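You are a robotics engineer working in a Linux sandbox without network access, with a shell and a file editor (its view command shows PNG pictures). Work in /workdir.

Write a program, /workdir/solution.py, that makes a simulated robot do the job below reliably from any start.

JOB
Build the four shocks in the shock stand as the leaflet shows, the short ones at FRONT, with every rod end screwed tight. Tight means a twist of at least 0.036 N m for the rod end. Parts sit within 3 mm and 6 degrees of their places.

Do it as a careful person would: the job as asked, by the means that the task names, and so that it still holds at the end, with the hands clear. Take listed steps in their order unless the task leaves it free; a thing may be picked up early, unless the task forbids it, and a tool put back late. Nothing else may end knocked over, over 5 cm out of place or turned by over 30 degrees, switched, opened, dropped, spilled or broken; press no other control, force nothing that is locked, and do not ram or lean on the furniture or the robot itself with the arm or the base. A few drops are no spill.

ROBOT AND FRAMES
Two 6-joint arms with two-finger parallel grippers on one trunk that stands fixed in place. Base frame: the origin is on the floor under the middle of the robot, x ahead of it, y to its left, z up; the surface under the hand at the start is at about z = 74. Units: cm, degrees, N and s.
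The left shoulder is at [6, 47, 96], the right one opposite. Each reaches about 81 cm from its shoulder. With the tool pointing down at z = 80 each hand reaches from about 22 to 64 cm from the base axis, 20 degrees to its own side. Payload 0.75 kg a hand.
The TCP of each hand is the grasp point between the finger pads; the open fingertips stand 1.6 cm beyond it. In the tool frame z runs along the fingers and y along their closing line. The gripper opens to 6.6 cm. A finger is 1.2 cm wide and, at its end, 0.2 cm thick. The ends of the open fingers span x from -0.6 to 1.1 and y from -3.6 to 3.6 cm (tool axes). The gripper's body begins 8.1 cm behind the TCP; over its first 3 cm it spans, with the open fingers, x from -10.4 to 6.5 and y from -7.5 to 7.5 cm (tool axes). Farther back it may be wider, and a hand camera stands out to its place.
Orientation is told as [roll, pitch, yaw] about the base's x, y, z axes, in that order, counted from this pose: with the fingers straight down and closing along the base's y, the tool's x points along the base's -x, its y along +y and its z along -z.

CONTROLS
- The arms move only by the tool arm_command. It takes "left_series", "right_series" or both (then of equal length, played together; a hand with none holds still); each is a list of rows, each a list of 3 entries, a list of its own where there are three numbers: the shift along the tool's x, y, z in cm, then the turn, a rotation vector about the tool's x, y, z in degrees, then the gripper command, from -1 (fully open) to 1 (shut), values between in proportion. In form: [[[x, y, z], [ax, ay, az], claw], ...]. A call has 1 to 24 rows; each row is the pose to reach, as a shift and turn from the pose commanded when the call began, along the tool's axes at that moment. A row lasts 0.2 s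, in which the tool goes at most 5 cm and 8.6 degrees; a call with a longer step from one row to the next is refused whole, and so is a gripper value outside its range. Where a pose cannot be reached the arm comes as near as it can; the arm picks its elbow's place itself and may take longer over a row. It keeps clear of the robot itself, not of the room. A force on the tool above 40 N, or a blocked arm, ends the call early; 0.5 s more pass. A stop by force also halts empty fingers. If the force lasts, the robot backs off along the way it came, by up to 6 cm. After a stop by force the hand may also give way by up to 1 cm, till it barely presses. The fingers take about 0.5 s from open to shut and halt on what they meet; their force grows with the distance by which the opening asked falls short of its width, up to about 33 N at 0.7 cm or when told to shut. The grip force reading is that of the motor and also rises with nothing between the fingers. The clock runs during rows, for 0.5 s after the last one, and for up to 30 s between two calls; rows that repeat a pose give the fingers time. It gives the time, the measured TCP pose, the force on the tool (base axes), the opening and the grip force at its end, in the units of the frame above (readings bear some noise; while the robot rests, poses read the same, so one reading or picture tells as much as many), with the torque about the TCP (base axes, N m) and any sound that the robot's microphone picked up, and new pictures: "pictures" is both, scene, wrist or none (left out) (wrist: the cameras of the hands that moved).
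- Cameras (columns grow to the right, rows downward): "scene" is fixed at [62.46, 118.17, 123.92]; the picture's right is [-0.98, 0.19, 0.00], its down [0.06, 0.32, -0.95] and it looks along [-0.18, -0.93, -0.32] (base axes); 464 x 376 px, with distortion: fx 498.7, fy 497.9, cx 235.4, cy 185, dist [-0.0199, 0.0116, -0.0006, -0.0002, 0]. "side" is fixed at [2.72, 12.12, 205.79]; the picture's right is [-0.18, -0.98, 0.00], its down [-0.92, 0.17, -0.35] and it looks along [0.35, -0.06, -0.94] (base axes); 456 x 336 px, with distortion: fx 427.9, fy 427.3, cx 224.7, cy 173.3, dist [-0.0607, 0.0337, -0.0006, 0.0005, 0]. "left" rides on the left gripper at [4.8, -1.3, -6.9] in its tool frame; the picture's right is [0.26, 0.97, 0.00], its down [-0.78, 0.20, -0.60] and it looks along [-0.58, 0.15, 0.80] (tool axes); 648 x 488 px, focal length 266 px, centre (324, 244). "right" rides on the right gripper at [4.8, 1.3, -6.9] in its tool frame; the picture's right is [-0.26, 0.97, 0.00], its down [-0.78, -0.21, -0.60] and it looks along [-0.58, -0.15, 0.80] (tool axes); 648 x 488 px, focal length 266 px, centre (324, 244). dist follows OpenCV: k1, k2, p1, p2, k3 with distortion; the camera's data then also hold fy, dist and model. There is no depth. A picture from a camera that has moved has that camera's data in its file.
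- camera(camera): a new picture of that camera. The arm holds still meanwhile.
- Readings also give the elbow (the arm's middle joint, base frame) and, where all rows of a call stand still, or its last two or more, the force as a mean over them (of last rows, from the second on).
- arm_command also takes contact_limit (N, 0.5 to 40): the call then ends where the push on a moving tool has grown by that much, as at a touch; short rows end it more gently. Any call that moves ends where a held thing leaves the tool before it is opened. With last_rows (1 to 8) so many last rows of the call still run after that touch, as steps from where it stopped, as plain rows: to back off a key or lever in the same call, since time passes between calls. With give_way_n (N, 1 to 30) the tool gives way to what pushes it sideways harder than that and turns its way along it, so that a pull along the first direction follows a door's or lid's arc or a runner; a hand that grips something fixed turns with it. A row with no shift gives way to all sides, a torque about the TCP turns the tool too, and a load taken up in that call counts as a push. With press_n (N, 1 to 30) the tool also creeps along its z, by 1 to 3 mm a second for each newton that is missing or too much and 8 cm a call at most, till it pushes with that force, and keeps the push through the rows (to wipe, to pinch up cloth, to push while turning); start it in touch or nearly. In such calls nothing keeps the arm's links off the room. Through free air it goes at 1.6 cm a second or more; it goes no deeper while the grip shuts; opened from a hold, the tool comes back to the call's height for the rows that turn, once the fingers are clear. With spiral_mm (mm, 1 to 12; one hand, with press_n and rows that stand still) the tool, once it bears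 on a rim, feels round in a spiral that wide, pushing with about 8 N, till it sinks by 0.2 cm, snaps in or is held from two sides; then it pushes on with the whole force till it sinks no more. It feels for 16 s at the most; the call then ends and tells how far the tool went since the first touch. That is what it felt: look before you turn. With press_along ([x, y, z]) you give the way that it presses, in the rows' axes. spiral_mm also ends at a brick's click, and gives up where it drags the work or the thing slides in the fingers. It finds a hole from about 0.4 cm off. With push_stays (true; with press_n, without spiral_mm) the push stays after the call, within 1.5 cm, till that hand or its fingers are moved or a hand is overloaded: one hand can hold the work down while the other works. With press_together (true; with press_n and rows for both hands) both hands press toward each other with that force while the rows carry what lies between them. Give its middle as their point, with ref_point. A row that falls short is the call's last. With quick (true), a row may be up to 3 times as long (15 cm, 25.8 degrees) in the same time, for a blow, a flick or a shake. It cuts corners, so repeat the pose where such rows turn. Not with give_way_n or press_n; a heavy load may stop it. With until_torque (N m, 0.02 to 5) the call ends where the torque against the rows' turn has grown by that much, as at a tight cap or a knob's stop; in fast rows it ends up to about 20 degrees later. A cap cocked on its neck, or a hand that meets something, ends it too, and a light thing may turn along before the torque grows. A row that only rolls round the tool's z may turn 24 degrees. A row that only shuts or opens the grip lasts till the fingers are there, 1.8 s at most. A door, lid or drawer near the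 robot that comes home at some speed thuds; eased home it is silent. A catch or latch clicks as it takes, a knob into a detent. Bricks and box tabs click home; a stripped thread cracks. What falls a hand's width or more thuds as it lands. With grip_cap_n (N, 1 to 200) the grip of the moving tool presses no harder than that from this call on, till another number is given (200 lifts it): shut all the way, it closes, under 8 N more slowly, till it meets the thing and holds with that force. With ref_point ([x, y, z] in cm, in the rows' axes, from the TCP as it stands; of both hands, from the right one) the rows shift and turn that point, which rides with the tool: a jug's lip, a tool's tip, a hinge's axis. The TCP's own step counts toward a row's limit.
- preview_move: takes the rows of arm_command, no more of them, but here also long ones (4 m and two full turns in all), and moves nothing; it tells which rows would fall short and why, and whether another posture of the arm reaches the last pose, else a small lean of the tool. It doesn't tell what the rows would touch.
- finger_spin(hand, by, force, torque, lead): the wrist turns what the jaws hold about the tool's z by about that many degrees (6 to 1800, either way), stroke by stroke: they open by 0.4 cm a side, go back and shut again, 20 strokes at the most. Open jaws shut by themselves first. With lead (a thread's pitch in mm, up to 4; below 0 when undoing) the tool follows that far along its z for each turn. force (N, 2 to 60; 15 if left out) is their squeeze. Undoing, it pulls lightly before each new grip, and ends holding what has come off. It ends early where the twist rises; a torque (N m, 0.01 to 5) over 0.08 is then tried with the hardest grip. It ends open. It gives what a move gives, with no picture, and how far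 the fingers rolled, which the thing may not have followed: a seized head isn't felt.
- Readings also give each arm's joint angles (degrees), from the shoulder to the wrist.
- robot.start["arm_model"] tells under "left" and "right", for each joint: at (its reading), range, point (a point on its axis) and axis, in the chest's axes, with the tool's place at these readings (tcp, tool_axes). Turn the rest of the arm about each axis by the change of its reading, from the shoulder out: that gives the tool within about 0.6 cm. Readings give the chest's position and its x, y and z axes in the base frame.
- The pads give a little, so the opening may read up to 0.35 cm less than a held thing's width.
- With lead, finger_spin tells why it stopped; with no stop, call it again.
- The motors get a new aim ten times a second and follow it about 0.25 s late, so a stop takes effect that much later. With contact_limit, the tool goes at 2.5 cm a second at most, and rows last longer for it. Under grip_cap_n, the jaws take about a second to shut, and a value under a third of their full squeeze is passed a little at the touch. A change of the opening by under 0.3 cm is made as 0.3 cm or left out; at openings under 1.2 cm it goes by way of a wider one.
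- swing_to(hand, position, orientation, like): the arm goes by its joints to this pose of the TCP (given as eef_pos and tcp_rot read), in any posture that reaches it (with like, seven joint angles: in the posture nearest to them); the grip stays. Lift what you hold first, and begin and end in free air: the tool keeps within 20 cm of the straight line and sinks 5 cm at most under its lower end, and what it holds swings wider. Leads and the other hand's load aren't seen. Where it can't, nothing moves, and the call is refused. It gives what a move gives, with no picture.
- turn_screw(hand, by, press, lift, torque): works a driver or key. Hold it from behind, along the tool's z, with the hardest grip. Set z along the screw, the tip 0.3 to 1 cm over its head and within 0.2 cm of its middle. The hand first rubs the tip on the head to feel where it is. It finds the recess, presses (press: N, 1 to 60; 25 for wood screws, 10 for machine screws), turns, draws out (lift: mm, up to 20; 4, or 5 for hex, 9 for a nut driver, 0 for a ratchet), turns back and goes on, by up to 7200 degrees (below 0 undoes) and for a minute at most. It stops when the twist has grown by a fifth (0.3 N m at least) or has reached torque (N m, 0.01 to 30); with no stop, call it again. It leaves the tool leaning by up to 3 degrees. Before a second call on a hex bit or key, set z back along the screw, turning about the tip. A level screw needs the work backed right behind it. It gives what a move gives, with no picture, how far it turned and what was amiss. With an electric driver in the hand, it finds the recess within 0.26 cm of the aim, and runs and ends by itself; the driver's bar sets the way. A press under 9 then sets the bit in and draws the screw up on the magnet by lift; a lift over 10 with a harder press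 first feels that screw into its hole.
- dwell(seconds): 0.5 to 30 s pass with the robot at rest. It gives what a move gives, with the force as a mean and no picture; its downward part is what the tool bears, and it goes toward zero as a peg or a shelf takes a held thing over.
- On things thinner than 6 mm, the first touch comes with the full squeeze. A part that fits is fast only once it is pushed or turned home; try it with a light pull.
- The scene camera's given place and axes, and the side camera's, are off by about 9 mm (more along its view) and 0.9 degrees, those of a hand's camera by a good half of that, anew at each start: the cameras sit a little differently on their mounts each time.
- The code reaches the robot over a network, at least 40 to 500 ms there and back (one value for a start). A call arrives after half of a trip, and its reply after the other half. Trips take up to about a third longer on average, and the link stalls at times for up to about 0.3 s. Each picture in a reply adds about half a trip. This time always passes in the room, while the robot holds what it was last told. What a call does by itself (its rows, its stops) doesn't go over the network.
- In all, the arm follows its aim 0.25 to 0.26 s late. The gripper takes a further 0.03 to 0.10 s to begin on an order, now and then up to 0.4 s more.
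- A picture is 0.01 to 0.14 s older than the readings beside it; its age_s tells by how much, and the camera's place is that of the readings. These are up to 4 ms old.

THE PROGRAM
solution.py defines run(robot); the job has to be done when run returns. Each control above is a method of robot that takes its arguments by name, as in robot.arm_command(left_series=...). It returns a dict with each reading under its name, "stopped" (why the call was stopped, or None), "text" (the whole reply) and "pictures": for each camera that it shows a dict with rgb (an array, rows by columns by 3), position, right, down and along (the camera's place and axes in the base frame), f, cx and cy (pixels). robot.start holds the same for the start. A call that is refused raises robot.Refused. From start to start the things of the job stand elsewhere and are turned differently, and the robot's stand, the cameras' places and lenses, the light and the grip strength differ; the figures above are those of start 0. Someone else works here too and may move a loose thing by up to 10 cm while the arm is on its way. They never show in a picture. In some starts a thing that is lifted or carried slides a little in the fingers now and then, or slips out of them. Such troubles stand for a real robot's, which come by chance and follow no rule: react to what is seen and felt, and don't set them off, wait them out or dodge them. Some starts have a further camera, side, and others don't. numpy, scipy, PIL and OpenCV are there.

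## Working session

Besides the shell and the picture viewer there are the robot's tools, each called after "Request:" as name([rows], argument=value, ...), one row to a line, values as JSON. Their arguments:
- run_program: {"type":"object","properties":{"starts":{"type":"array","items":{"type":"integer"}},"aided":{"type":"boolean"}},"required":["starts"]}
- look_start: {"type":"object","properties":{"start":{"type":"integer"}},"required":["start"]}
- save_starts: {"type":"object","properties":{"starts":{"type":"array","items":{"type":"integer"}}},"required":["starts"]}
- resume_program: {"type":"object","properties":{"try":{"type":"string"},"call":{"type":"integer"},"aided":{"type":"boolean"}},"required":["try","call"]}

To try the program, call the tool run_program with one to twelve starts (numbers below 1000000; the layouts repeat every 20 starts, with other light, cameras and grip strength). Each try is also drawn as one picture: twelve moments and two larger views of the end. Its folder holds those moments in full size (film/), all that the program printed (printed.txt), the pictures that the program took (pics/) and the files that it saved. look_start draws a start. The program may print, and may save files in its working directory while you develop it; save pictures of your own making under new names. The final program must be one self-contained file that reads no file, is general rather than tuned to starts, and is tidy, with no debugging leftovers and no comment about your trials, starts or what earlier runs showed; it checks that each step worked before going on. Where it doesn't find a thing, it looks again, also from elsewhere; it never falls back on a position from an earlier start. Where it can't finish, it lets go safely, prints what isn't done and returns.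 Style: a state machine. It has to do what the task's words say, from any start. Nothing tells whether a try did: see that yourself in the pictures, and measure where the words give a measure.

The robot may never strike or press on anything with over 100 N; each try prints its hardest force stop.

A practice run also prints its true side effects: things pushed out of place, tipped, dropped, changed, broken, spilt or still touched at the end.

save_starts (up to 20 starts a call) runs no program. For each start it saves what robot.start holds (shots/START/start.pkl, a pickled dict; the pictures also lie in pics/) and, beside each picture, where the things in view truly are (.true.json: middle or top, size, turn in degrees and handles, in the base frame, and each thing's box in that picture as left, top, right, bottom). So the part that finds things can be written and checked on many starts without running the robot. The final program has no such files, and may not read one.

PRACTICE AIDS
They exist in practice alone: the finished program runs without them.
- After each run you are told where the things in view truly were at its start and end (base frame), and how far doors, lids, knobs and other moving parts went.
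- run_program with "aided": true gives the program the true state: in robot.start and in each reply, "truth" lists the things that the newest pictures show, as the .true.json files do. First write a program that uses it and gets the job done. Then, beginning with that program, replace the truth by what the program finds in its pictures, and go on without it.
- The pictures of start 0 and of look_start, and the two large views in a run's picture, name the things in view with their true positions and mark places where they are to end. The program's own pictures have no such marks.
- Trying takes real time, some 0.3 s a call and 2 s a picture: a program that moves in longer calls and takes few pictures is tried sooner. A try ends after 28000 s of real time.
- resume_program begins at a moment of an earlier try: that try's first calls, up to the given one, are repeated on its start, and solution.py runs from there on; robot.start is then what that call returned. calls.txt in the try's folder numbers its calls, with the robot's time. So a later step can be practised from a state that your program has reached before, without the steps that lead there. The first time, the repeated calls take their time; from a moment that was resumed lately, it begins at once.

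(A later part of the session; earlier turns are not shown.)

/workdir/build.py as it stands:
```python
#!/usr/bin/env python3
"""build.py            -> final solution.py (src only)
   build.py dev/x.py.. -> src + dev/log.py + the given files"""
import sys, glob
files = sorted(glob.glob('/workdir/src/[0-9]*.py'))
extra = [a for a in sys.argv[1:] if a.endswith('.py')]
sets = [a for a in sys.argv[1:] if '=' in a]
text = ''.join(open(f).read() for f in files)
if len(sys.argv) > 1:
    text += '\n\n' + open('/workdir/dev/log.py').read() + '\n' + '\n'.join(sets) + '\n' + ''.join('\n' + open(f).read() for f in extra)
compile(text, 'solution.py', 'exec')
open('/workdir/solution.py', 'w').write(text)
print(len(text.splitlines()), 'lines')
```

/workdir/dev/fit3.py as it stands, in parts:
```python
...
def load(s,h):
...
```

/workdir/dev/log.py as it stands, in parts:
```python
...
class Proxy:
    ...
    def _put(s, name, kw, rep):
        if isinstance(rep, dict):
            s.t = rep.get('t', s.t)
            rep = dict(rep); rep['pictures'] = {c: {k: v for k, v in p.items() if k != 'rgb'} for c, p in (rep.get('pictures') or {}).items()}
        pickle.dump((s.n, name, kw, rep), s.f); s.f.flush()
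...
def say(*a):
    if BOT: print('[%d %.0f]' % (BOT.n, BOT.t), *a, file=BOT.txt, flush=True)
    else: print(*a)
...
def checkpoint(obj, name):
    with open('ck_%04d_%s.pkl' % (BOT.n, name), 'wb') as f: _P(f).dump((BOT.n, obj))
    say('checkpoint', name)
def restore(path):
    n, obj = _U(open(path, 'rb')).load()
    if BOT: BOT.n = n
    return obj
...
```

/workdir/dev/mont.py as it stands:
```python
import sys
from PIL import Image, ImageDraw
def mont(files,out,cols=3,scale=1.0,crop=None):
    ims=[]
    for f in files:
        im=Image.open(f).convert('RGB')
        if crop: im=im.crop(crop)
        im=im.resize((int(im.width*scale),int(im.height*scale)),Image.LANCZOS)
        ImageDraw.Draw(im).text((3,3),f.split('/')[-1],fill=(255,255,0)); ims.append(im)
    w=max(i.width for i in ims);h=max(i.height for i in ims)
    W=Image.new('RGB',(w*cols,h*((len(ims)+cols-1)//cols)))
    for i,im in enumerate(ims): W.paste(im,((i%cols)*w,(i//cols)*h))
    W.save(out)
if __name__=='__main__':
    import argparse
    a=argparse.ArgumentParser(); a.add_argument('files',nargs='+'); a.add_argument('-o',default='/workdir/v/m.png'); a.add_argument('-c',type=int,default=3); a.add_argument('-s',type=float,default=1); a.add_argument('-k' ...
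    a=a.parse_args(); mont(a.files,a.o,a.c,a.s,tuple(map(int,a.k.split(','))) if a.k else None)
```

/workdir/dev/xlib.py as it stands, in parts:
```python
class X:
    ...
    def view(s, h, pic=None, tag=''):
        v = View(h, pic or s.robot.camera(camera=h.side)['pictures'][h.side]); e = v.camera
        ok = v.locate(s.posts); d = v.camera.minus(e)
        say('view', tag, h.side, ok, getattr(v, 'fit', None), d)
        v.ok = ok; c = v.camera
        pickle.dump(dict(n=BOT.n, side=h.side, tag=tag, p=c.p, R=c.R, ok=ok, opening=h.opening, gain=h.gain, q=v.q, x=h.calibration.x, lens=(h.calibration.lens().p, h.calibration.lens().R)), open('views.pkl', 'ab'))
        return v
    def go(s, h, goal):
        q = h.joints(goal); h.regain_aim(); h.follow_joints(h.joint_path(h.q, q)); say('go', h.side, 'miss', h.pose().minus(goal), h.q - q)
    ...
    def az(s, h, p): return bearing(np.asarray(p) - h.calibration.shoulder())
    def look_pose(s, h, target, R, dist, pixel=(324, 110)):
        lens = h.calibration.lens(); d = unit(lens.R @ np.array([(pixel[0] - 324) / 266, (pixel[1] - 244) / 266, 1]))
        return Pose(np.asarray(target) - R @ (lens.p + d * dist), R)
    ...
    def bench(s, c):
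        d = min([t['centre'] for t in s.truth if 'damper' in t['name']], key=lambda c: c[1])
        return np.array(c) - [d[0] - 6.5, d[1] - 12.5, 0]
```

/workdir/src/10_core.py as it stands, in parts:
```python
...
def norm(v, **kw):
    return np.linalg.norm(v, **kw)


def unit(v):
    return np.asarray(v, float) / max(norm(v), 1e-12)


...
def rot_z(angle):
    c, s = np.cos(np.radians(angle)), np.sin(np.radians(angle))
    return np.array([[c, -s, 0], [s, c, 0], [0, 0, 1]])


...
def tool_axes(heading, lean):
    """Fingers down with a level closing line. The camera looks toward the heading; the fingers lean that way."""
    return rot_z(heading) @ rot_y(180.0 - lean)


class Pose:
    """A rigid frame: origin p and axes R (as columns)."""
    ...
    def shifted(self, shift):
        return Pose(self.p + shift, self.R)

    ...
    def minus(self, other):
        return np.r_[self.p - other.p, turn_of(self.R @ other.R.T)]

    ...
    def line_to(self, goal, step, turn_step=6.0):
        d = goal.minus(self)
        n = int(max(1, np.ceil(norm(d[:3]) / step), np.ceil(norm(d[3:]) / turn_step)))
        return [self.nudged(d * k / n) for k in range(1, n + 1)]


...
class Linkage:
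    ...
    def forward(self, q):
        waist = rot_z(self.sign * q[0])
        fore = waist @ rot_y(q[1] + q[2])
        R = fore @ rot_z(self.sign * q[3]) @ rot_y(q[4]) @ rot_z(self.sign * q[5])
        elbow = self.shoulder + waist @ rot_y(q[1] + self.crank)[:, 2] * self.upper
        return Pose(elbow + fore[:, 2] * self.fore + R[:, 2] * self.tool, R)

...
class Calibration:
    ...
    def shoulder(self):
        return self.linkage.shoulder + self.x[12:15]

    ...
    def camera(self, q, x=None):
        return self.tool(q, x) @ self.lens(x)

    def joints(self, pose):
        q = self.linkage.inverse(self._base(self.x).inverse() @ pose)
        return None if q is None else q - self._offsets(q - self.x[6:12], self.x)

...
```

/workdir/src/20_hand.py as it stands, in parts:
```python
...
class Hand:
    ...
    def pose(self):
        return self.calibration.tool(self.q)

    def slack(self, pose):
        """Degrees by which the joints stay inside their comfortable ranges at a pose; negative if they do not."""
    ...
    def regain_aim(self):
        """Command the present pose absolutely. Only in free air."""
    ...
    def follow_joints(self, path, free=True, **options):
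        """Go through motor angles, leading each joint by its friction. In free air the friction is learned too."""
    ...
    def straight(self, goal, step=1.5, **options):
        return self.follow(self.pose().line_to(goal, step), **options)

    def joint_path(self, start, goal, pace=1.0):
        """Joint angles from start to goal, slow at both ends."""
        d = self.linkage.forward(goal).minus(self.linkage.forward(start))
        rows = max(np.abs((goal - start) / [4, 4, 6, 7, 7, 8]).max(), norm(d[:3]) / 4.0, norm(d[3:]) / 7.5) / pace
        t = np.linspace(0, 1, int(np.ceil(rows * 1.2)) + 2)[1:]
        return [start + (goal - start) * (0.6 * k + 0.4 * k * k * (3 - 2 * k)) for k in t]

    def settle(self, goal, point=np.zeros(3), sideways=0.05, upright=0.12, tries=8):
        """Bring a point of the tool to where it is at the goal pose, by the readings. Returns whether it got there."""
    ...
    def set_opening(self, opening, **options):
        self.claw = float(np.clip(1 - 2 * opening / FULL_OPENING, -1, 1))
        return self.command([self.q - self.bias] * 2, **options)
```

View /workdir/v/m.png

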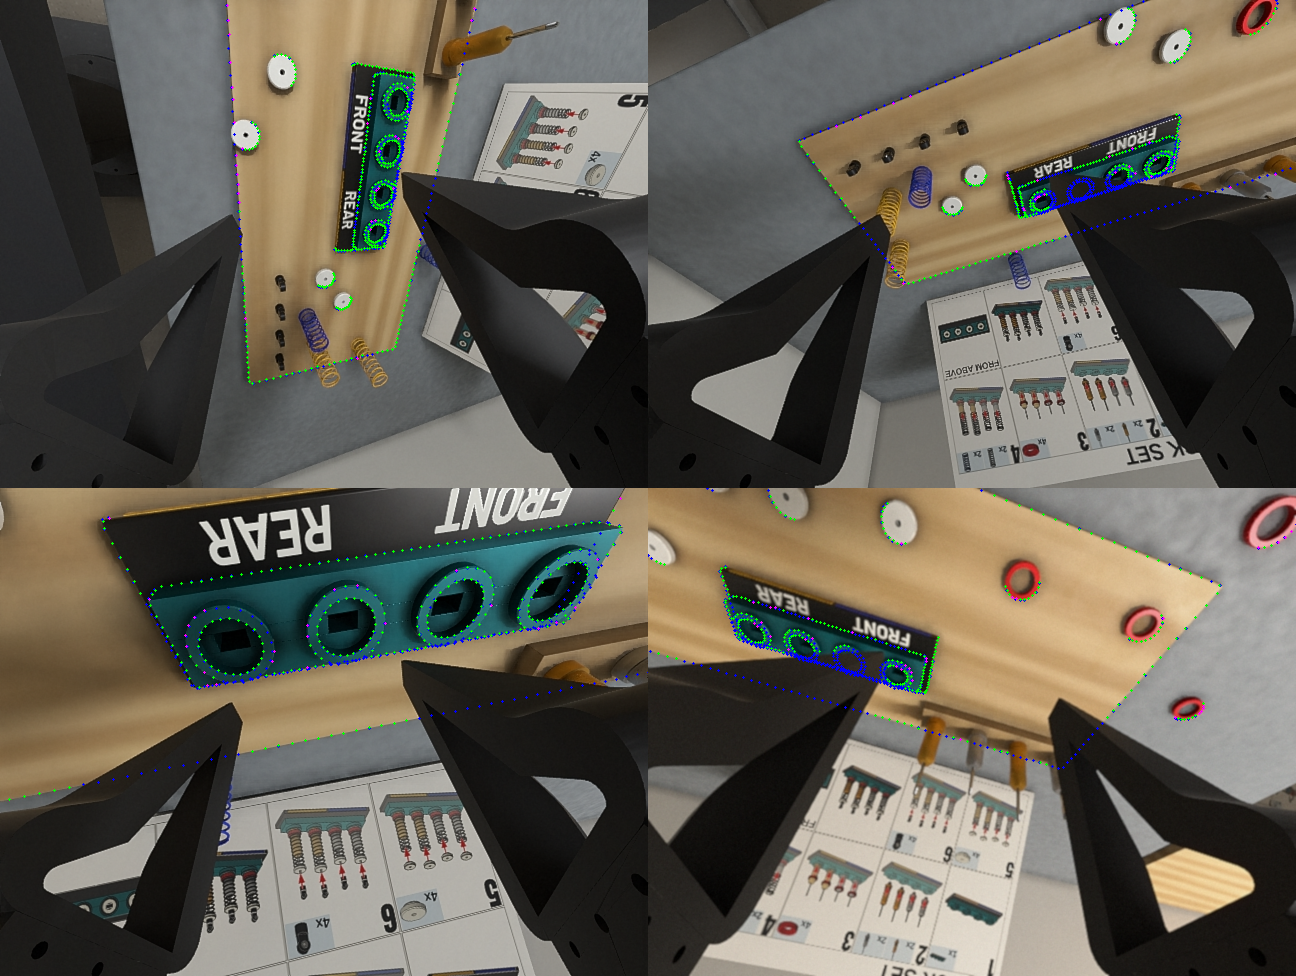

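```bash
cd /workdir; ls runs/005_start3/pics | grep png | tr '\n' ' '; cat runs/005_start3/pics/001_right.json; python3 - <<'EOF'
import pickle
f=open('/workdir/runs/005_start3/log.pkl','rb')
for i in range(4):
    n,name,kw,rep=pickle.load(f)
    if i>=2: print(n,name,{k:v for k,v in rep.items() if k!='truth'})
EOF
```

```text
000_left.png 000_right.png 000_scene.png 000_side.png 004_right.png 006_right.png 009_right.png 012_right.png 014_right.png 018_right.png 021_right.png 025_left.png 027_left.png 030_left.png 033_left.png 035_left.png 038_left.png 041_left.png 071_right.png 088_right.png 111_right.png 138_right.png 171_left.png 2 arm_command {'stopped': None, 'text': "t: 7.5\nleft_eef_pos: [38.53, 41.22, 103.92]\nleft_tcp_rot: [-1.1, -0.2, -9.9]\nleft_contact_force: [-1.1, 0.3, -0.6]\nleft_torque: [0.03, -0.08, 0.01]\nleft_opening: 6.59\nleft_finger_force: 0.1\nleft_joint angles: [9.4, -5.4, 0.0, 100.3, 1.1, 85.0, -0.7]\nleft_elbow: [9.0, 46.5, 126.4]\nright_eef_pos: [38.68, -18.57, 101.57]\nright_tcp_rot: [1.2, -11.9, 41.8]\nright_contact_force: [1.7, 0.8, 0.7]\nright_torque: [-0.05, -0.03, 0.02]\nright_opening: 6.59\nright_finger_force: 0.2\nright_joint angles: [40.3, 6.9, 0.0, 90.7, 1.6, 70.7, -2.0]\nright_elbow: [13.2, -40.91, 125.1]\nright joints allow a turn about the tool's z of: [170.0, -170.0]\nchest position: [0.0, 0.01, 96.0]\nchest axes: [[1.0, 0.0, 0.0], [0.0, 1.0, 0.0], [0.0, 0.0, 1.0]]", 't': 7.5, 'left_eef_pos': [38.53, 41.22, 103.92], 'left_tcp_rot': [-1.1, -0.2, -9.9], 'left_contact_force': [-1.1, 0.3, -0.6], 'left_torque': [0.03, -0.08, 0.01], 'left_opening': 6.59, 'left_finger_force': 0.1, 'left_joint angles': [9.4, -5.4, 0.0, 100.3, 1.1, 85.0, -0.7], 'left_elbow': [9.0, 46.5, 126.4], 'right_eef_pos': [38.68, -18.57, 101.57], 'right_tcp_rot': [1.2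, -11.9, 41.8], 'right_contact_force': [1.7, 0.8, 0.7], 'right_torque': [-0.05, -0.03, 0.02], 'right_opening': 6.59, 'right_finger_force': 0.2, 'right_joint angles': [40.3, 6.9, 0.0, 90.7, 1.6, 70.7, -2.0], 'right_elbow': [13.2, -40.91, 125.1], "right joints allow a turn about the tool's z of": [170.0, -170.0], 'chest position': [0.0, 0.01, 96.0], 'chest axes': [[1.0, 0.0, 0.0], [0.0, 1.0, 0.0], [0.0, 0.0, 1.0]], 'pictures': {}}
3 camera {'stopped': None, 'text': 'taken', 'taken': '', 'pictures': {'right': {'position': array([ 33.31, -21.69, 107.57]), 'right': array([-0.4601,  0.8846,  0.0762]), 'down': array([0.6221, 0.26  , 0.7385]), 'along': array([ 0.6336,  0.3872, -0.6699]), 'f': 265.9, 'cx': 324.0, 'cy': 244.0, 'age_s': 0.038}}}cat: runs/005_start3/pics/001_right.json: No such file or directory
```

```bash
cd /workdir; df -h . | tail -1; du -sh runs/005_start3; python3 - <<'EOF'
s=open('/workdir/dev/log.py').read()
s=s.replace("            rep = dict(rep); rep['pictures']","            for c, p in (rep.get('pictures') or {}).items():\n                os.makedirs('p', exist_ok=True); cv2.imwrite('p/%04d_%s.png' % (s.n, c), p['rgb'][:, :, ::-1])\n            rep = dict(rep); rep['pictures']")
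open('/workdir/dev/log.py','w').write(s)
EOF
cat >> dev/xlib.py <<'EOF'
    def tell(s, h, tag):
        r = h.reply; k = h.side
        say(tag, 'pose', h.pose().p, 'aim-q', h.linkage.forward(h.q - h.bias).minus(h.aim)[:3], 'F', r[k + '_contact_force'], 'T', r[k + '_torque'], 'open', r[k + '_opening'], r[k + '_finger_force'],
            {a: b for a, b in r.items() if not a.startswith(('left', 'right', 'chest')) and a not in ('text', 'pictures', 'truth', 't') and b})
    def see(s, h, tag, near=None):
        rep = s.robot.camera(camera=h.side); v = s.view(h, rep['pictures'][h.side], tag)
        for t in rep.get('truth') or []:
            c = s.bench(t['centre'])
            if near is not None and norm(c[:2] - near[:2]) < 3: say('     ', t['name'], c, t.get('size'), 'yaw', t.get('yaw'), 'tilt', t.get('tilt'), t.get('foot_top_z'), {k: w for k, w in t.items() if k not in 'name centre size yaw tilt foot_top_z box'})
        return v
    def observe(s, h, target, dist=20, lean=60, head=0, roll=0):
        for more in range(0, 40, 3):
            P = s.look_pose(h, target, tool_axes(s.az(h, target) + head, lean + more) @ rot_z(roll), dist, (324, 150))
            if h.slack(P) > 0: break
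        s.go(h, P.shifted([0, 0, 5]) if h.slack(P.shifted([0, 0, 5])) > 0 else P); h.straight(P)
    def over(s, h, P, z=96):
        """go to P by way of a safe height"""
        def high(Q):
            for back in range(0, 30, 2):
                H = Pose(np.r_[Q.p[:2] - unit((Q.p - h.calibration.shoulder())[:2]) * back, max(z, Q.p[2])], Q.R)
                if h.slack(H) > -3: return H
        h.regain_aim(); a, b = h.joints(high(h.pose())), h.joints(high(P))
        path = [h.joints(p) for p in h.pose().line_to(high(h.pose()), 2.5)] + h.joint_path(a, b) + [h.joints(p) for p in high(P).line_to(P, 2.0)]
        h.follow_joints(path)
    def pick(s, h, c, lean, head=0, opening=4.5, force=200, rise=4, hover=5):
        P = Pose(c, tool_axes(s.az(h, c) + head, lean)); h.claw = 1 - 2 * opening / 6.6
        say('slack', h.slack(P), h.slack(P.shifted([0, 0, hover])))
        s.over(h, P.shifted([0, 0, hover])); s.see(h, 'hover', c)
        h.straight(P.shifted([0, 0, 0.5])); h.settle(P, sideways=0.1, upright=0.15, tries=3); s.tell(h, 'at part')
        h.set_opening(0, grip_cap_n=force); s.tell(h, 'shut'); G = h.pose()
        s.see(h, 'gripped', c); h.straight(G.shifted([0, 0, rise])); s.tell(h, 'lifted'); s.see(h, 'lifted', c)
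        return G
EOF
cat > dev/x2.py <<'EOF'
def experiment(robot):
    x = restore('/workdir/runs/005_start3/ck_0032_survey.pkl'); R, L = x.h['right'], x.h['left']
    x.observe(L, np.array([6.5, 18, 80.]), dist=22, lean=35, head=20); x.see(L, 'rack')
    c = np.array([6.5, 18, 81.3]); G = x.pick(R, c, 33, hover=7, rise=4)
    x.see(L, 'watch', c)
    checkpoint(x, 'lifted')
    S = np.array([0, 2.4, 0]); P = Pose(np.r_[S[:2], G.p[2] + 0.8] + np.r_[(G.p - c)[:2], 0], G.R)
    R.straight(P.shifted([0, 0, 4])); x.see(R, 'over socket', S)
    x.observe(L, np.array([0, 2.4, 80.]), dist=20, lean=55, head=15); x.see(L, 'watch', S)
    R.settle(P.shifted([0, 0, 2.6])); x.see(L, 'watch', S); checkpoint(x, 'socket')
    for dz in (1.5, 0.5, -0.5):
        R.straight(P.shifted([0, 0, dz]), step=0.5, free=False); x.tell(R, 'down %s' % dz); x.see(L, 'watch', S)
    R.set_opening(4); x.see(L, 'released', S); x.see(R, 'released', S)
    R.straight(R.pose().shifted([0, 0, 7])); x.see(R, 'up', S)
    checkpoint(x, 'damper')
EOF
python3 build.py dev/xlib.py dev/x2.py
```

```text
/dev/vda        252G  1.7G   80G   3% /
13M	runs/005_start3
769 lines
```

Request:
resume_program(try="runs/005_start3", call=32, aided=true)

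```text
start 3: the program ran to its end; ended at 122 s after 39 calls; force stops 0; side effects: none; picture: runs/006_start3/film.png
truly, at the start (base frame, cm): short damper middle [51.5, 1.2, 80.4], turned -90.0 degrees; spring collar middle [29.6, 12.1, 75.3], turned 47.0 degrees; short spring middle [58.9, -21.3, 75.2], turned -93.0 degrees; spring cup middle [32.8, -9.8, 75.3], turned -76.0 degrees; short damper middle [51.5, 12.2, 80.4], turned -65.0 degrees; spring collar middle [26.1, 21.2, 74.4], turned 105.0 degrees; short spring middle [43.5, -33.3, 77.9], turned -90.0 degrees; spring cup middle [39.2, -38.3, 75.3], turned -21.0 degrees; long damper middle [51.5, -4.3, 81.2], turned -110.0 degrees; spring collar middle [33.5, -0.4, 75.3], turned -90.0 degrees; long spring middle [60.1, -51.5, 75.2], turned 67.0 degrees; spring cup middle [29.3, -24.4, 75.3], turned 8.0 degrees; long damper middle [51.5, 6.7, 81.2], turned -80.0 degrees; spring collar middle [39.6, 24.3, 74.4], turned 128.0 degrees; long spring middle [49.2, -54.0, 75.3], turned 6.0 degrees; spring cup middle [29.5, -17.0, 75.3], turned -177.0 degrees
truly, at the end (base frame, cm): short damper middle [45.0, -14.3, 81.2], turned -90.0 degrees; spring collar middle [29.6, 12.1, 75.3], turned 47.0 degrees; short spring middle [58.9, -21.3, 75.2], turned -93.0 degrees; spring cup middle [32.8, -9.8, 75.3], turned -76.0 degrees; short damper middle [51.5, 12.2, 80.4], turned -65.0 degrees; spring collar middle [26.1, 21.2, 74.4], turned 105.0 degrees; short spring middle [43.5, -33.3, 77.9], turned -90.0 degrees; spring cup middle [39.2, -38.3, 75.3], turned -21.0 degrees; long damper middle [51.5, -4.3, 81.2], turned -110.0 degrees; spring collar middle [33.5, -0.4, 75.3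], turned -90.0 degrees; long spring middle [60.1, -51.5, 75.2], turned 67.0 degrees; long damper middle [51.5, 6.7, 81.2], turned -80.0 degrees; spring collar middle [39.6, 24.3, 74.4], turned 128.0 degrees; long spring middle [49.2, -54.0, 75.3], turned 6.0 degrees; spring cup middle [29.5, -17.0, 75.3], turned -177.0 degrees; rod end middle [32.4, -32.4, 76.2], turned 87.0 degrees
```

```bash
cd /workdir; cat runs/006_start3/log.txt; ls runs/006_start3/p; tail -3 runs/006_start3/calls.txt; python3 dev/mont.py $(ls runs/006_start3/p/*.png | head -6) -s 0.8 -c 3
```

```text
[33 77] go left miss [-0.22  0.15 -0.18  0.3   0.4   0.01] [ 0.06 -0.15  0.41  0.24  0.2  -0.1 ]
[35 79] view rack left True (228, 0.7862068965517242) [ 0.02 -0.   -0.04  0.05  0.01  0.05]
[35 79] slack 11.400668641771773 9.792026725896996
[37 84] view hover right False None [0. 0. 0. 0. 0. 0.]
[37 84]       short damper [ 6.5 18.  80.4] [2.4, 2.4, 10.3] yaw -90.0 tilt 0 [75.2, 85.6] {}
[41 90] at part pose [ 7.61 18.9  85.22] aim-q [1.07 0.83 3.8 ] F [-0.7, -4.8, 18.6] T [-1.08, -0.01, 0.14] open 4.5 0.3 {}
[42 92] shut pose [ 7.63 18.84 85.3 ] aim-q [ 0.02 -0.06  0.08] F [-2.9, -4.5, 2.7] T [-0.14, 0.06, 0.06] open 0.0 25.0 {}
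[43 92] view gripped right False None [0. 0. 0. 0. 0. 0.]
[43 92]       short damper [ 6.6 17.9 80.4] [2.4, 2.4, 10.3] yaw -90.0 tilt 0 [75.3, 85.6] {}
[44 94] lifted pose [ 7.43 18.76 88.09] aim-q [-0.2  -0.07 -1.16] F [0.5, 0.4, -1.2] T [0.04, -0.06, -0.04] open 0.0 24.6 {}
[45 94] view lifted right False None [0. 0. 0. 0. 0. 0.]
[45 94]       short damper [ 6.3 17.8 83.3] [2.4, 2.4, 10.3] yaw -90.0 tilt 1 [78.1, 88.5] {}
[46 94] view watch left True (237, 0.8144329896907216) [ 0.01 -0.01 -0.01  0.01  0.01  0.01]
[46 94]       short damper [ 6.3 17.8 83.3] [2.4, 2.4, 10.3] yaw -90.0 tilt 1 [78.1, 88.5] {}
[46 94] checkpoint lifted
[48 98] view over socket right True (64, 0.7111111111111111) [ 0.01 -0.01 -0.02 -0.04 -0.   -0.01]
[48 98]       short damper [-0.4  2.3 84.8] [2.4, 2.4, 10.3] yaw -90.0 tilt 1 [79.6, 89.9] {}
[49 101] go left miss [-0.01  0.16 -0.27  0.46  0.01 -0.13] [-0.06  0.05  0.32 -0.02 -0.05 -0.24]
[51 103] view watch left True (233, 0.6508379888268156) [-0.   -0.   -0.01  0.01 -0.04  0.04]
[51 103]       short damper [-0.3  2.3 84.8] [2.4, 2.4, 10.3] yaw -90.0 tilt 1 [79.6, 90.0] {}
[60 113] view watch left True (236, 0.6573816155988857) [-0.02 -0.02 -0.01  0.01  0.    0.  ]
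[60 113]       short damper [ 0.   2.3 83.7] [2.4, 2.4, 10.3] yaw -90.0 tilt 1 [78.5, 88.8] {}
[60 113] checkpoint socket
[61 115] down 1.5 pose [ 1.03  3.22 87.32] aim-q [-0.1  -0.01 -0.28] F [1.2, 1.1, -1.9] T [-0.03, 0.06, 0.08] open 0.0 25.2 {}
[62 115] view watch left True (229, 0.637883008356546) [-0.01 -0.02 -0.01  0.01  0.    0.  ]
[62 115]       short damper [ 0.   2.3 82.5] [2.4, 2.4, 10.3] yaw -90.0 tilt 1 [77.3, 87.7] {}
[63 116] down 0.5 pose [ 1.01  3.17 86.31] aim-q [-0.12 -0.06 -0.3 ] F [0.3, -0.5, -2.3] T [0.08, -0.1, -0.01] open 0.0 24.9 {}
[64 116] view watch left True (223, 0.6211699164345403) [-0.01 -0.01 -0.    0.    0.    0.01]
[64 116]       short damper [ 0.   2.3 81.5] [2.4, 2.4, 10.3] yaw -90.0 tilt 1 [76.3, 86.7] {}
[65 118] down -0.5 pose [ 1.11  3.38 85.89] aim-q [-0.02  0.13  0.29] F [-0.9, -0.2, 0.0] T [0.01, -0.04, -0.03] open 0.0 24.6 {}
[66 118] view watch left True (232, 0.6462395543175488) [-0.   -0.01 -0.    0.    0.    0.01]
[66 118]       short damper [ 0.   2.4 81.2] [2.4, 2.4, 10.3] yaw -90.0 tilt 1 [76.1, 86.4] {}
[68 120] view released left True (230, 0.6406685236768802) [-0.01 -0.01 -0.   -0.    0.    0.  ]
[68 120]       short damper [ 0.   2.5 81.2] [2.4, 2.4, 10.3] yaw -90.0 tilt 0 [76.0, 86.4] {}
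[69 120] view released right True (77, 0.6754385964912281) [ 0.01 -0.02 -0.03 -0.04  0.01 -0.02]
[69 120]       short damper [ 0.   2.5 81.2] [2.4, 2.4, 10.3] yaw -90.0 tilt 0 [76.0, 86.4] {}
[71 122] view up right True (30, 0.8823529411764706) [-0.   -0.   -0.   -0.01 -0.   -0.  ]
[71 122]       short damper [ 0.   2.5 81.2] [2.4, 2.4, 10.3] yaw -90.0 tilt 0 [76.0, 86.4] {}
[71 122] checkpoint damper
[71 122] end; real 89 s, cpu 1 s
0035_left.png
0037_right.png
0043_right.png
0045_right.png
0046_left.png
0048_right.png
0051_left.png
0060_left.png
0062_left.png
0064_left.png
0066_left.png
0068_left.png
0069_right.png
0071_right.png
69 119.8 s camera
70 122.2 s arm_command
71 122.4 s camera
```

View /workdir/v/m.png

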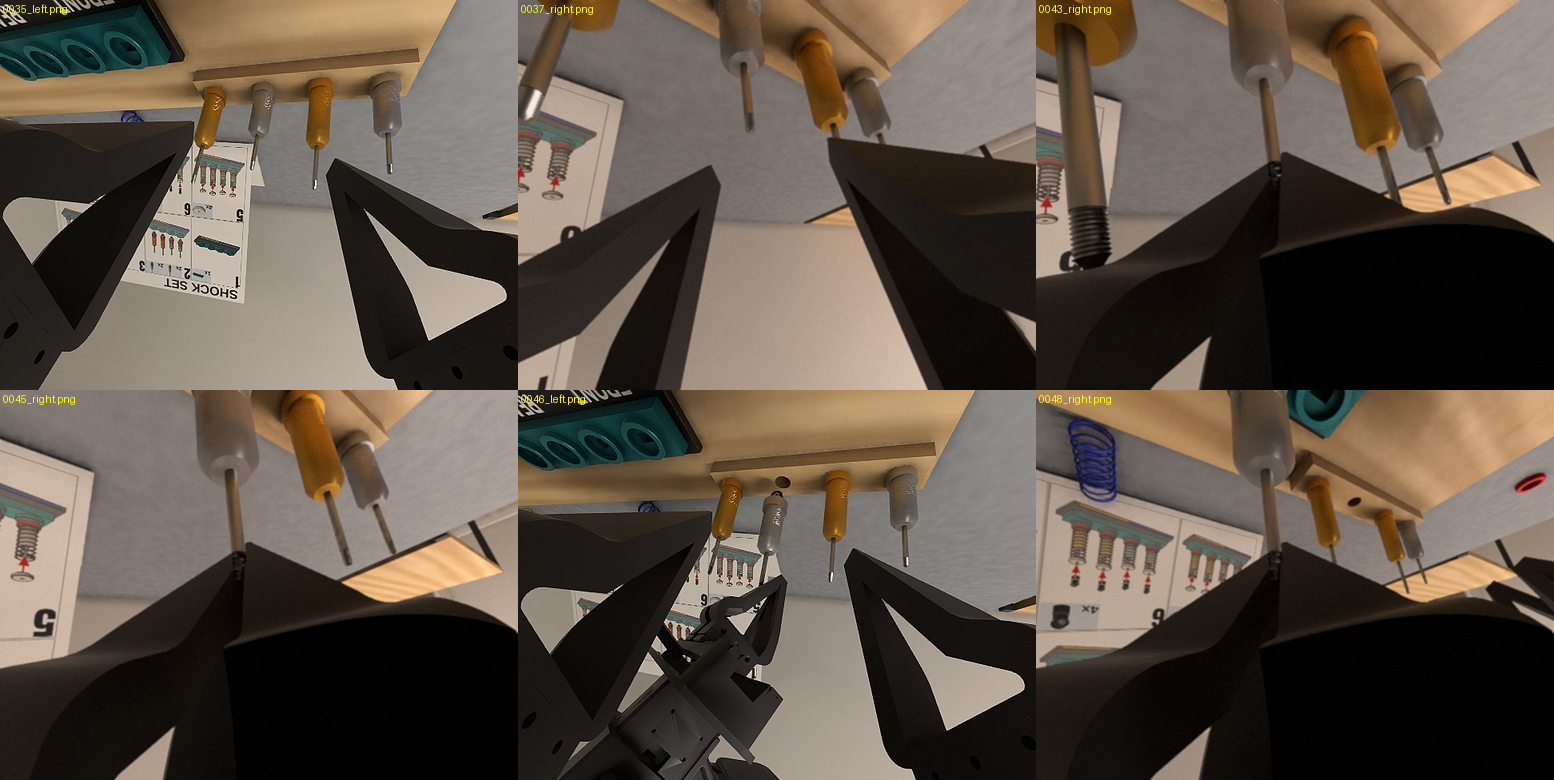

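```bash
cd /workdir; python3 dev/mont.py $(ls runs/006_start3/p/*.png | tail -8 | sed -n '1p;2p;3p;6p;7p;8p') -s 0.8 -c 3; python3 - <<'EOF'
import cv2,numpy as np
def z(f,b,k): 
    im=cv2.imread('/workdir/runs/006_start3/p/'+f)[b[1]:b[3],b[0]:b[2]]; im=cv2.resize(im,None,fx=k,fy=k,interpolation=cv2.INTER_CUBIC); return (255*(im/255.)**.7).astype(np.uint8)
a=z('0060_left.png',(250,40,400,300),3);b=z('0046_left.png',(250,60,400,320),3);c=z('0043_right.png',(0,100,150,360),3)
cv2.imwrite('/workdir/v/n.png',np.hstack([a,b,c]))
EOF
```

```text
(no output)
```

View /workdir/v/m.png

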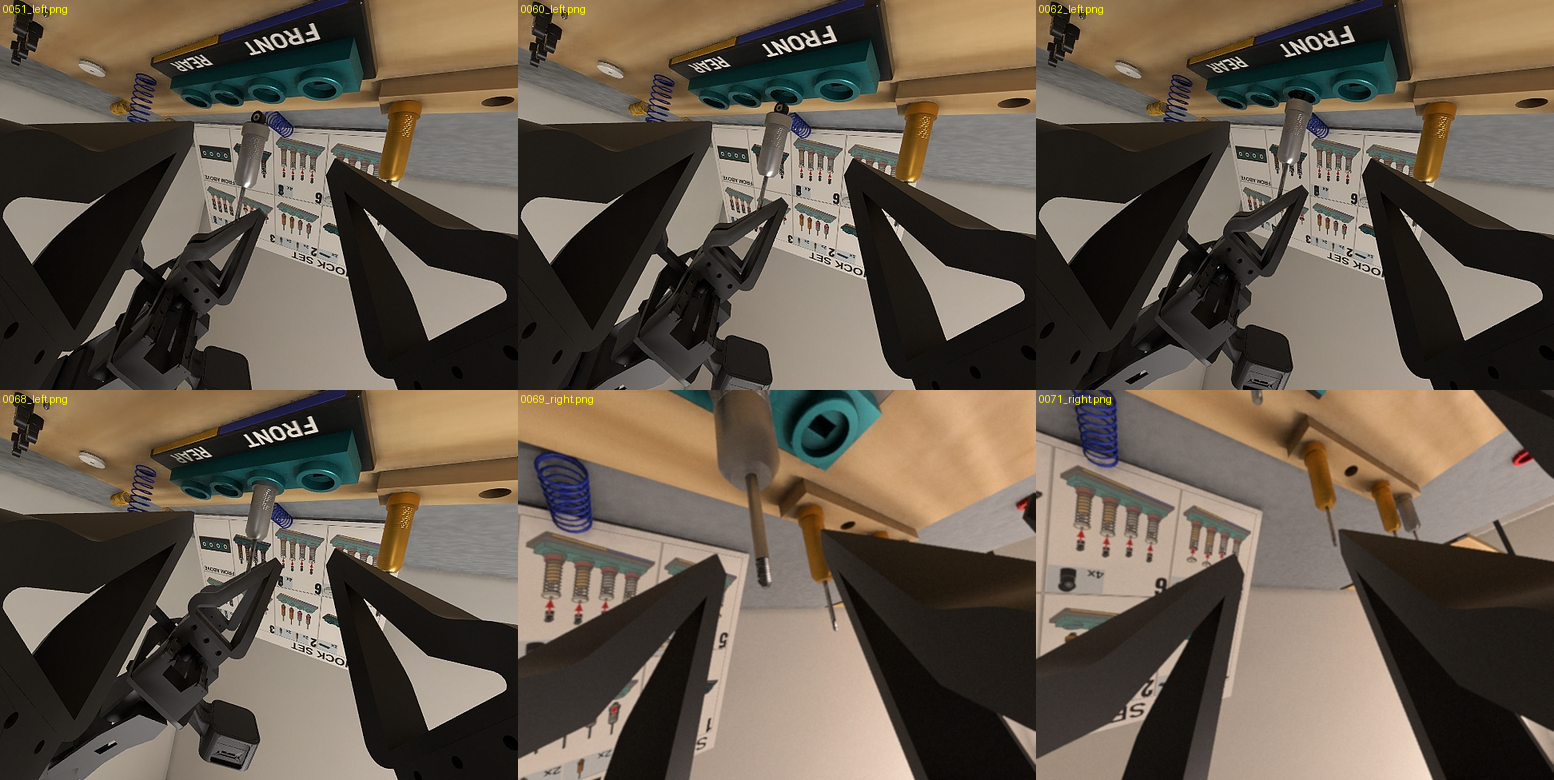

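View /workdir/v/n.png

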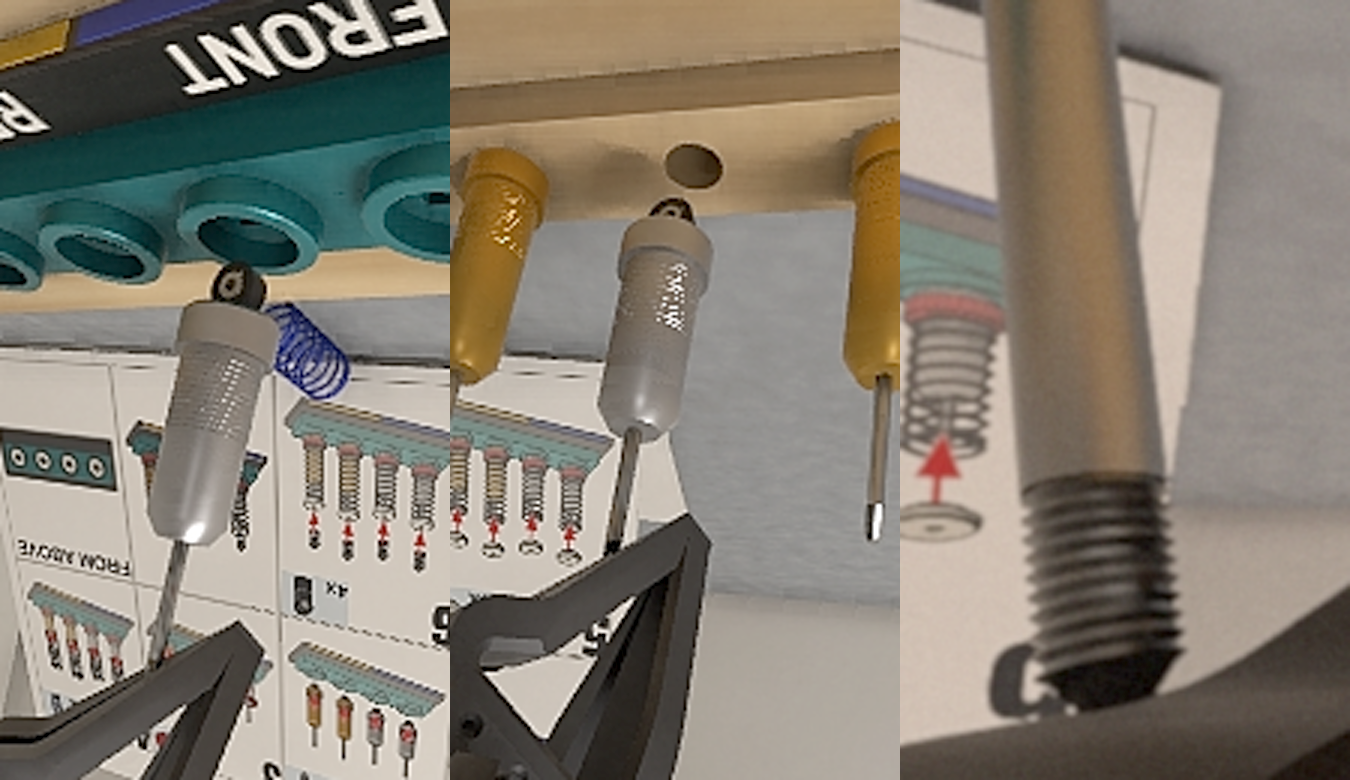

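```bash
cd /workdir; cat > dev/x3.py <<'EOF'
def experiment(robot):
    x = restore('/workdir/runs/006_start3/ck_0071_damper.pkl'); R, L = x.h['right'], x.h['left']
    S = np.array([0, 2.42, 0]); x.posts.append((S, 1.6, 77, 89))
    x.observe(L, np.array([0, 2.4, 82.]), dist=24, lean=60, head=-25); x.see(L, 'watch', S)
    def place(G, c, zs, tag, first):
        off = G.p - c
        P = lambda z: Pose(np.r_[S[:2], z] + off, G.R)
        x.over(R, P(first), z=94); R.settle(P(first), tries=4); x.see(R, tag + ' over', S); x.see(L, 'watch', S)
        for z in zs:
            R.straight(P(z), step=0.5, free=False); x.tell(R, tag + ' down %s' % z); x.see(L, 'watch', S)
        x.see(R, tag + ' down', S)
        R.set_opening(4); x.see(L, 'released', S); R.straight(Pose(np.r_[R.pose().p[:2], 91], G.R)); x.see(R, 'up', S); checkpoint(x, tag)
    c = np.array([-11.5, 16.4, 75.3]); G = x.pick(R, c + [0, 0, 1.35], 0, force=15, rise=3)
    place(G, c, [84, 82.5, 81.5], 'collar', 87.5)
    c = np.array([-1.5, -16.5, 77.9]); G = x.pick(R, c + [0, 0, 1.35], 0, force=15, rise=3, hover=6)
    place(G, c, [87, 85, 83], 'spring', 90)
    c = np.array([-12.2, 7.0, 75.35]); G = x.pick(R, c + [0, 0, 1.35], 0, force=15, rise=3)
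    place(G, c, [86.6, 86, 85.3], 'cup', 87.5)
    c = np.array([-12.6, -15.6, 76.2])
    for head, lean, d in ((0, 10, 13), (-60, 40, 14), (50, 40, 14)):
        P = x.look_pose(R, c, tool_axes(x.az(R, c) + head, lean), d); say(P.p); x.over(R, P, z=90); x.see(R, 'rod end', c)
    x.over(R, Pose(c + [0, 0, 8], tool_axes(x.az(R, c), 0)), z=88)
    checkpoint(x, 'looked')
EOF
python3 build.py dev/xlib.py dev/x3.py
```

```text
777 lines
```

Request:
resume_program(try="runs/006_start3", call=71, aided=true)

```text
start 3: the program ran to its end; ended at 259 s after 98 calls; force stops 0; side effects: none; picture: runs/007_start3/film.png
truly, at the start (base frame, cm): short damper middle [51.5, 1.2, 80.4], turned -90.0 degrees; spring collar middle [29.6, 12.1, 75.3], turned 47.0 degrees; short spring middle [58.9, -21.3, 75.2], turned -93.0 degrees; spring cup middle [32.8, -9.8, 75.3], turned -76.0 degrees; short damper middle [51.5, 12.2, 80.4], turned -65.0 degrees; spring collar middle [26.1, 21.2, 74.4], turned 105.0 degrees; short spring middle [43.5, -33.3, 77.9], turned -90.0 degrees; spring cup middle [39.2, -38.3, 75.3], turned -21.0 degrees; long damper middle [51.5, -4.3, 81.2], turned -110.0 degrees; spring collar middle [33.5, -0.4, 75.3], turned -90.0 degrees; long spring middle [60.1, -51.5, 75.2], turned 67.0 degrees; spring cup middle [29.3, -24.4, 75.3], turned 8.0 degrees; long damper middle [51.5, 6.7, 81.2], turned -80.0 degrees; spring collar middle [39.6, 24.3, 74.4], turned 128.0 degrees; long spring middle [49.2, -54.0, 75.3], turned 6.0 degrees; spring cup middle [29.5, -17.0, 75.3], turned -177.0 degrees
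truly, at the end (base frame, cm): short damper middle [45.0, -14.4, 81.2], turned -90.0 degrees; spring collar middle [29.6, 12.1, 75.3], turned 47.0 degrees; short spring middle [58.9, -21.3, 75.2], turned -93.0 degrees; spring cup middle [45.0, -14.5, 84.3], turned -75.0 degrees; short damper middle [51.5, 12.2, 80.4], turned -65.0 degrees; spring collar middle [26.1, 21.2, 74.4], turned 105.0 degrees; short spring middle [45.0, -14.5, 81.3], turned -105.0 degrees; spring cup middle [39.2, -38.3, 75.3], turned -21.0 degrees; long damper middle [51.5, -4.3, 81.2], turned -110.0 degrees; spring collar middle [41.1, -2.1, 75.3], turned -89.0 degrees; long spring middle [60.1, -51.5, 75.2], turned 67.0 degrees; spring cup middle [29.3, -24.4, 75.3], turned 8.0 degrees; long damper middle [51.5, 6.7, 81.2], turned -80.0 degrees; spring collar middle [39.6, 24.3, 74.4], turned 128.0 degrees; long spring middle [49.2, -54.0, 75.3], turned 6.0 degrees; spring cup middle [29.5, -17.0, 75.3], turned -177.0 degrees
```

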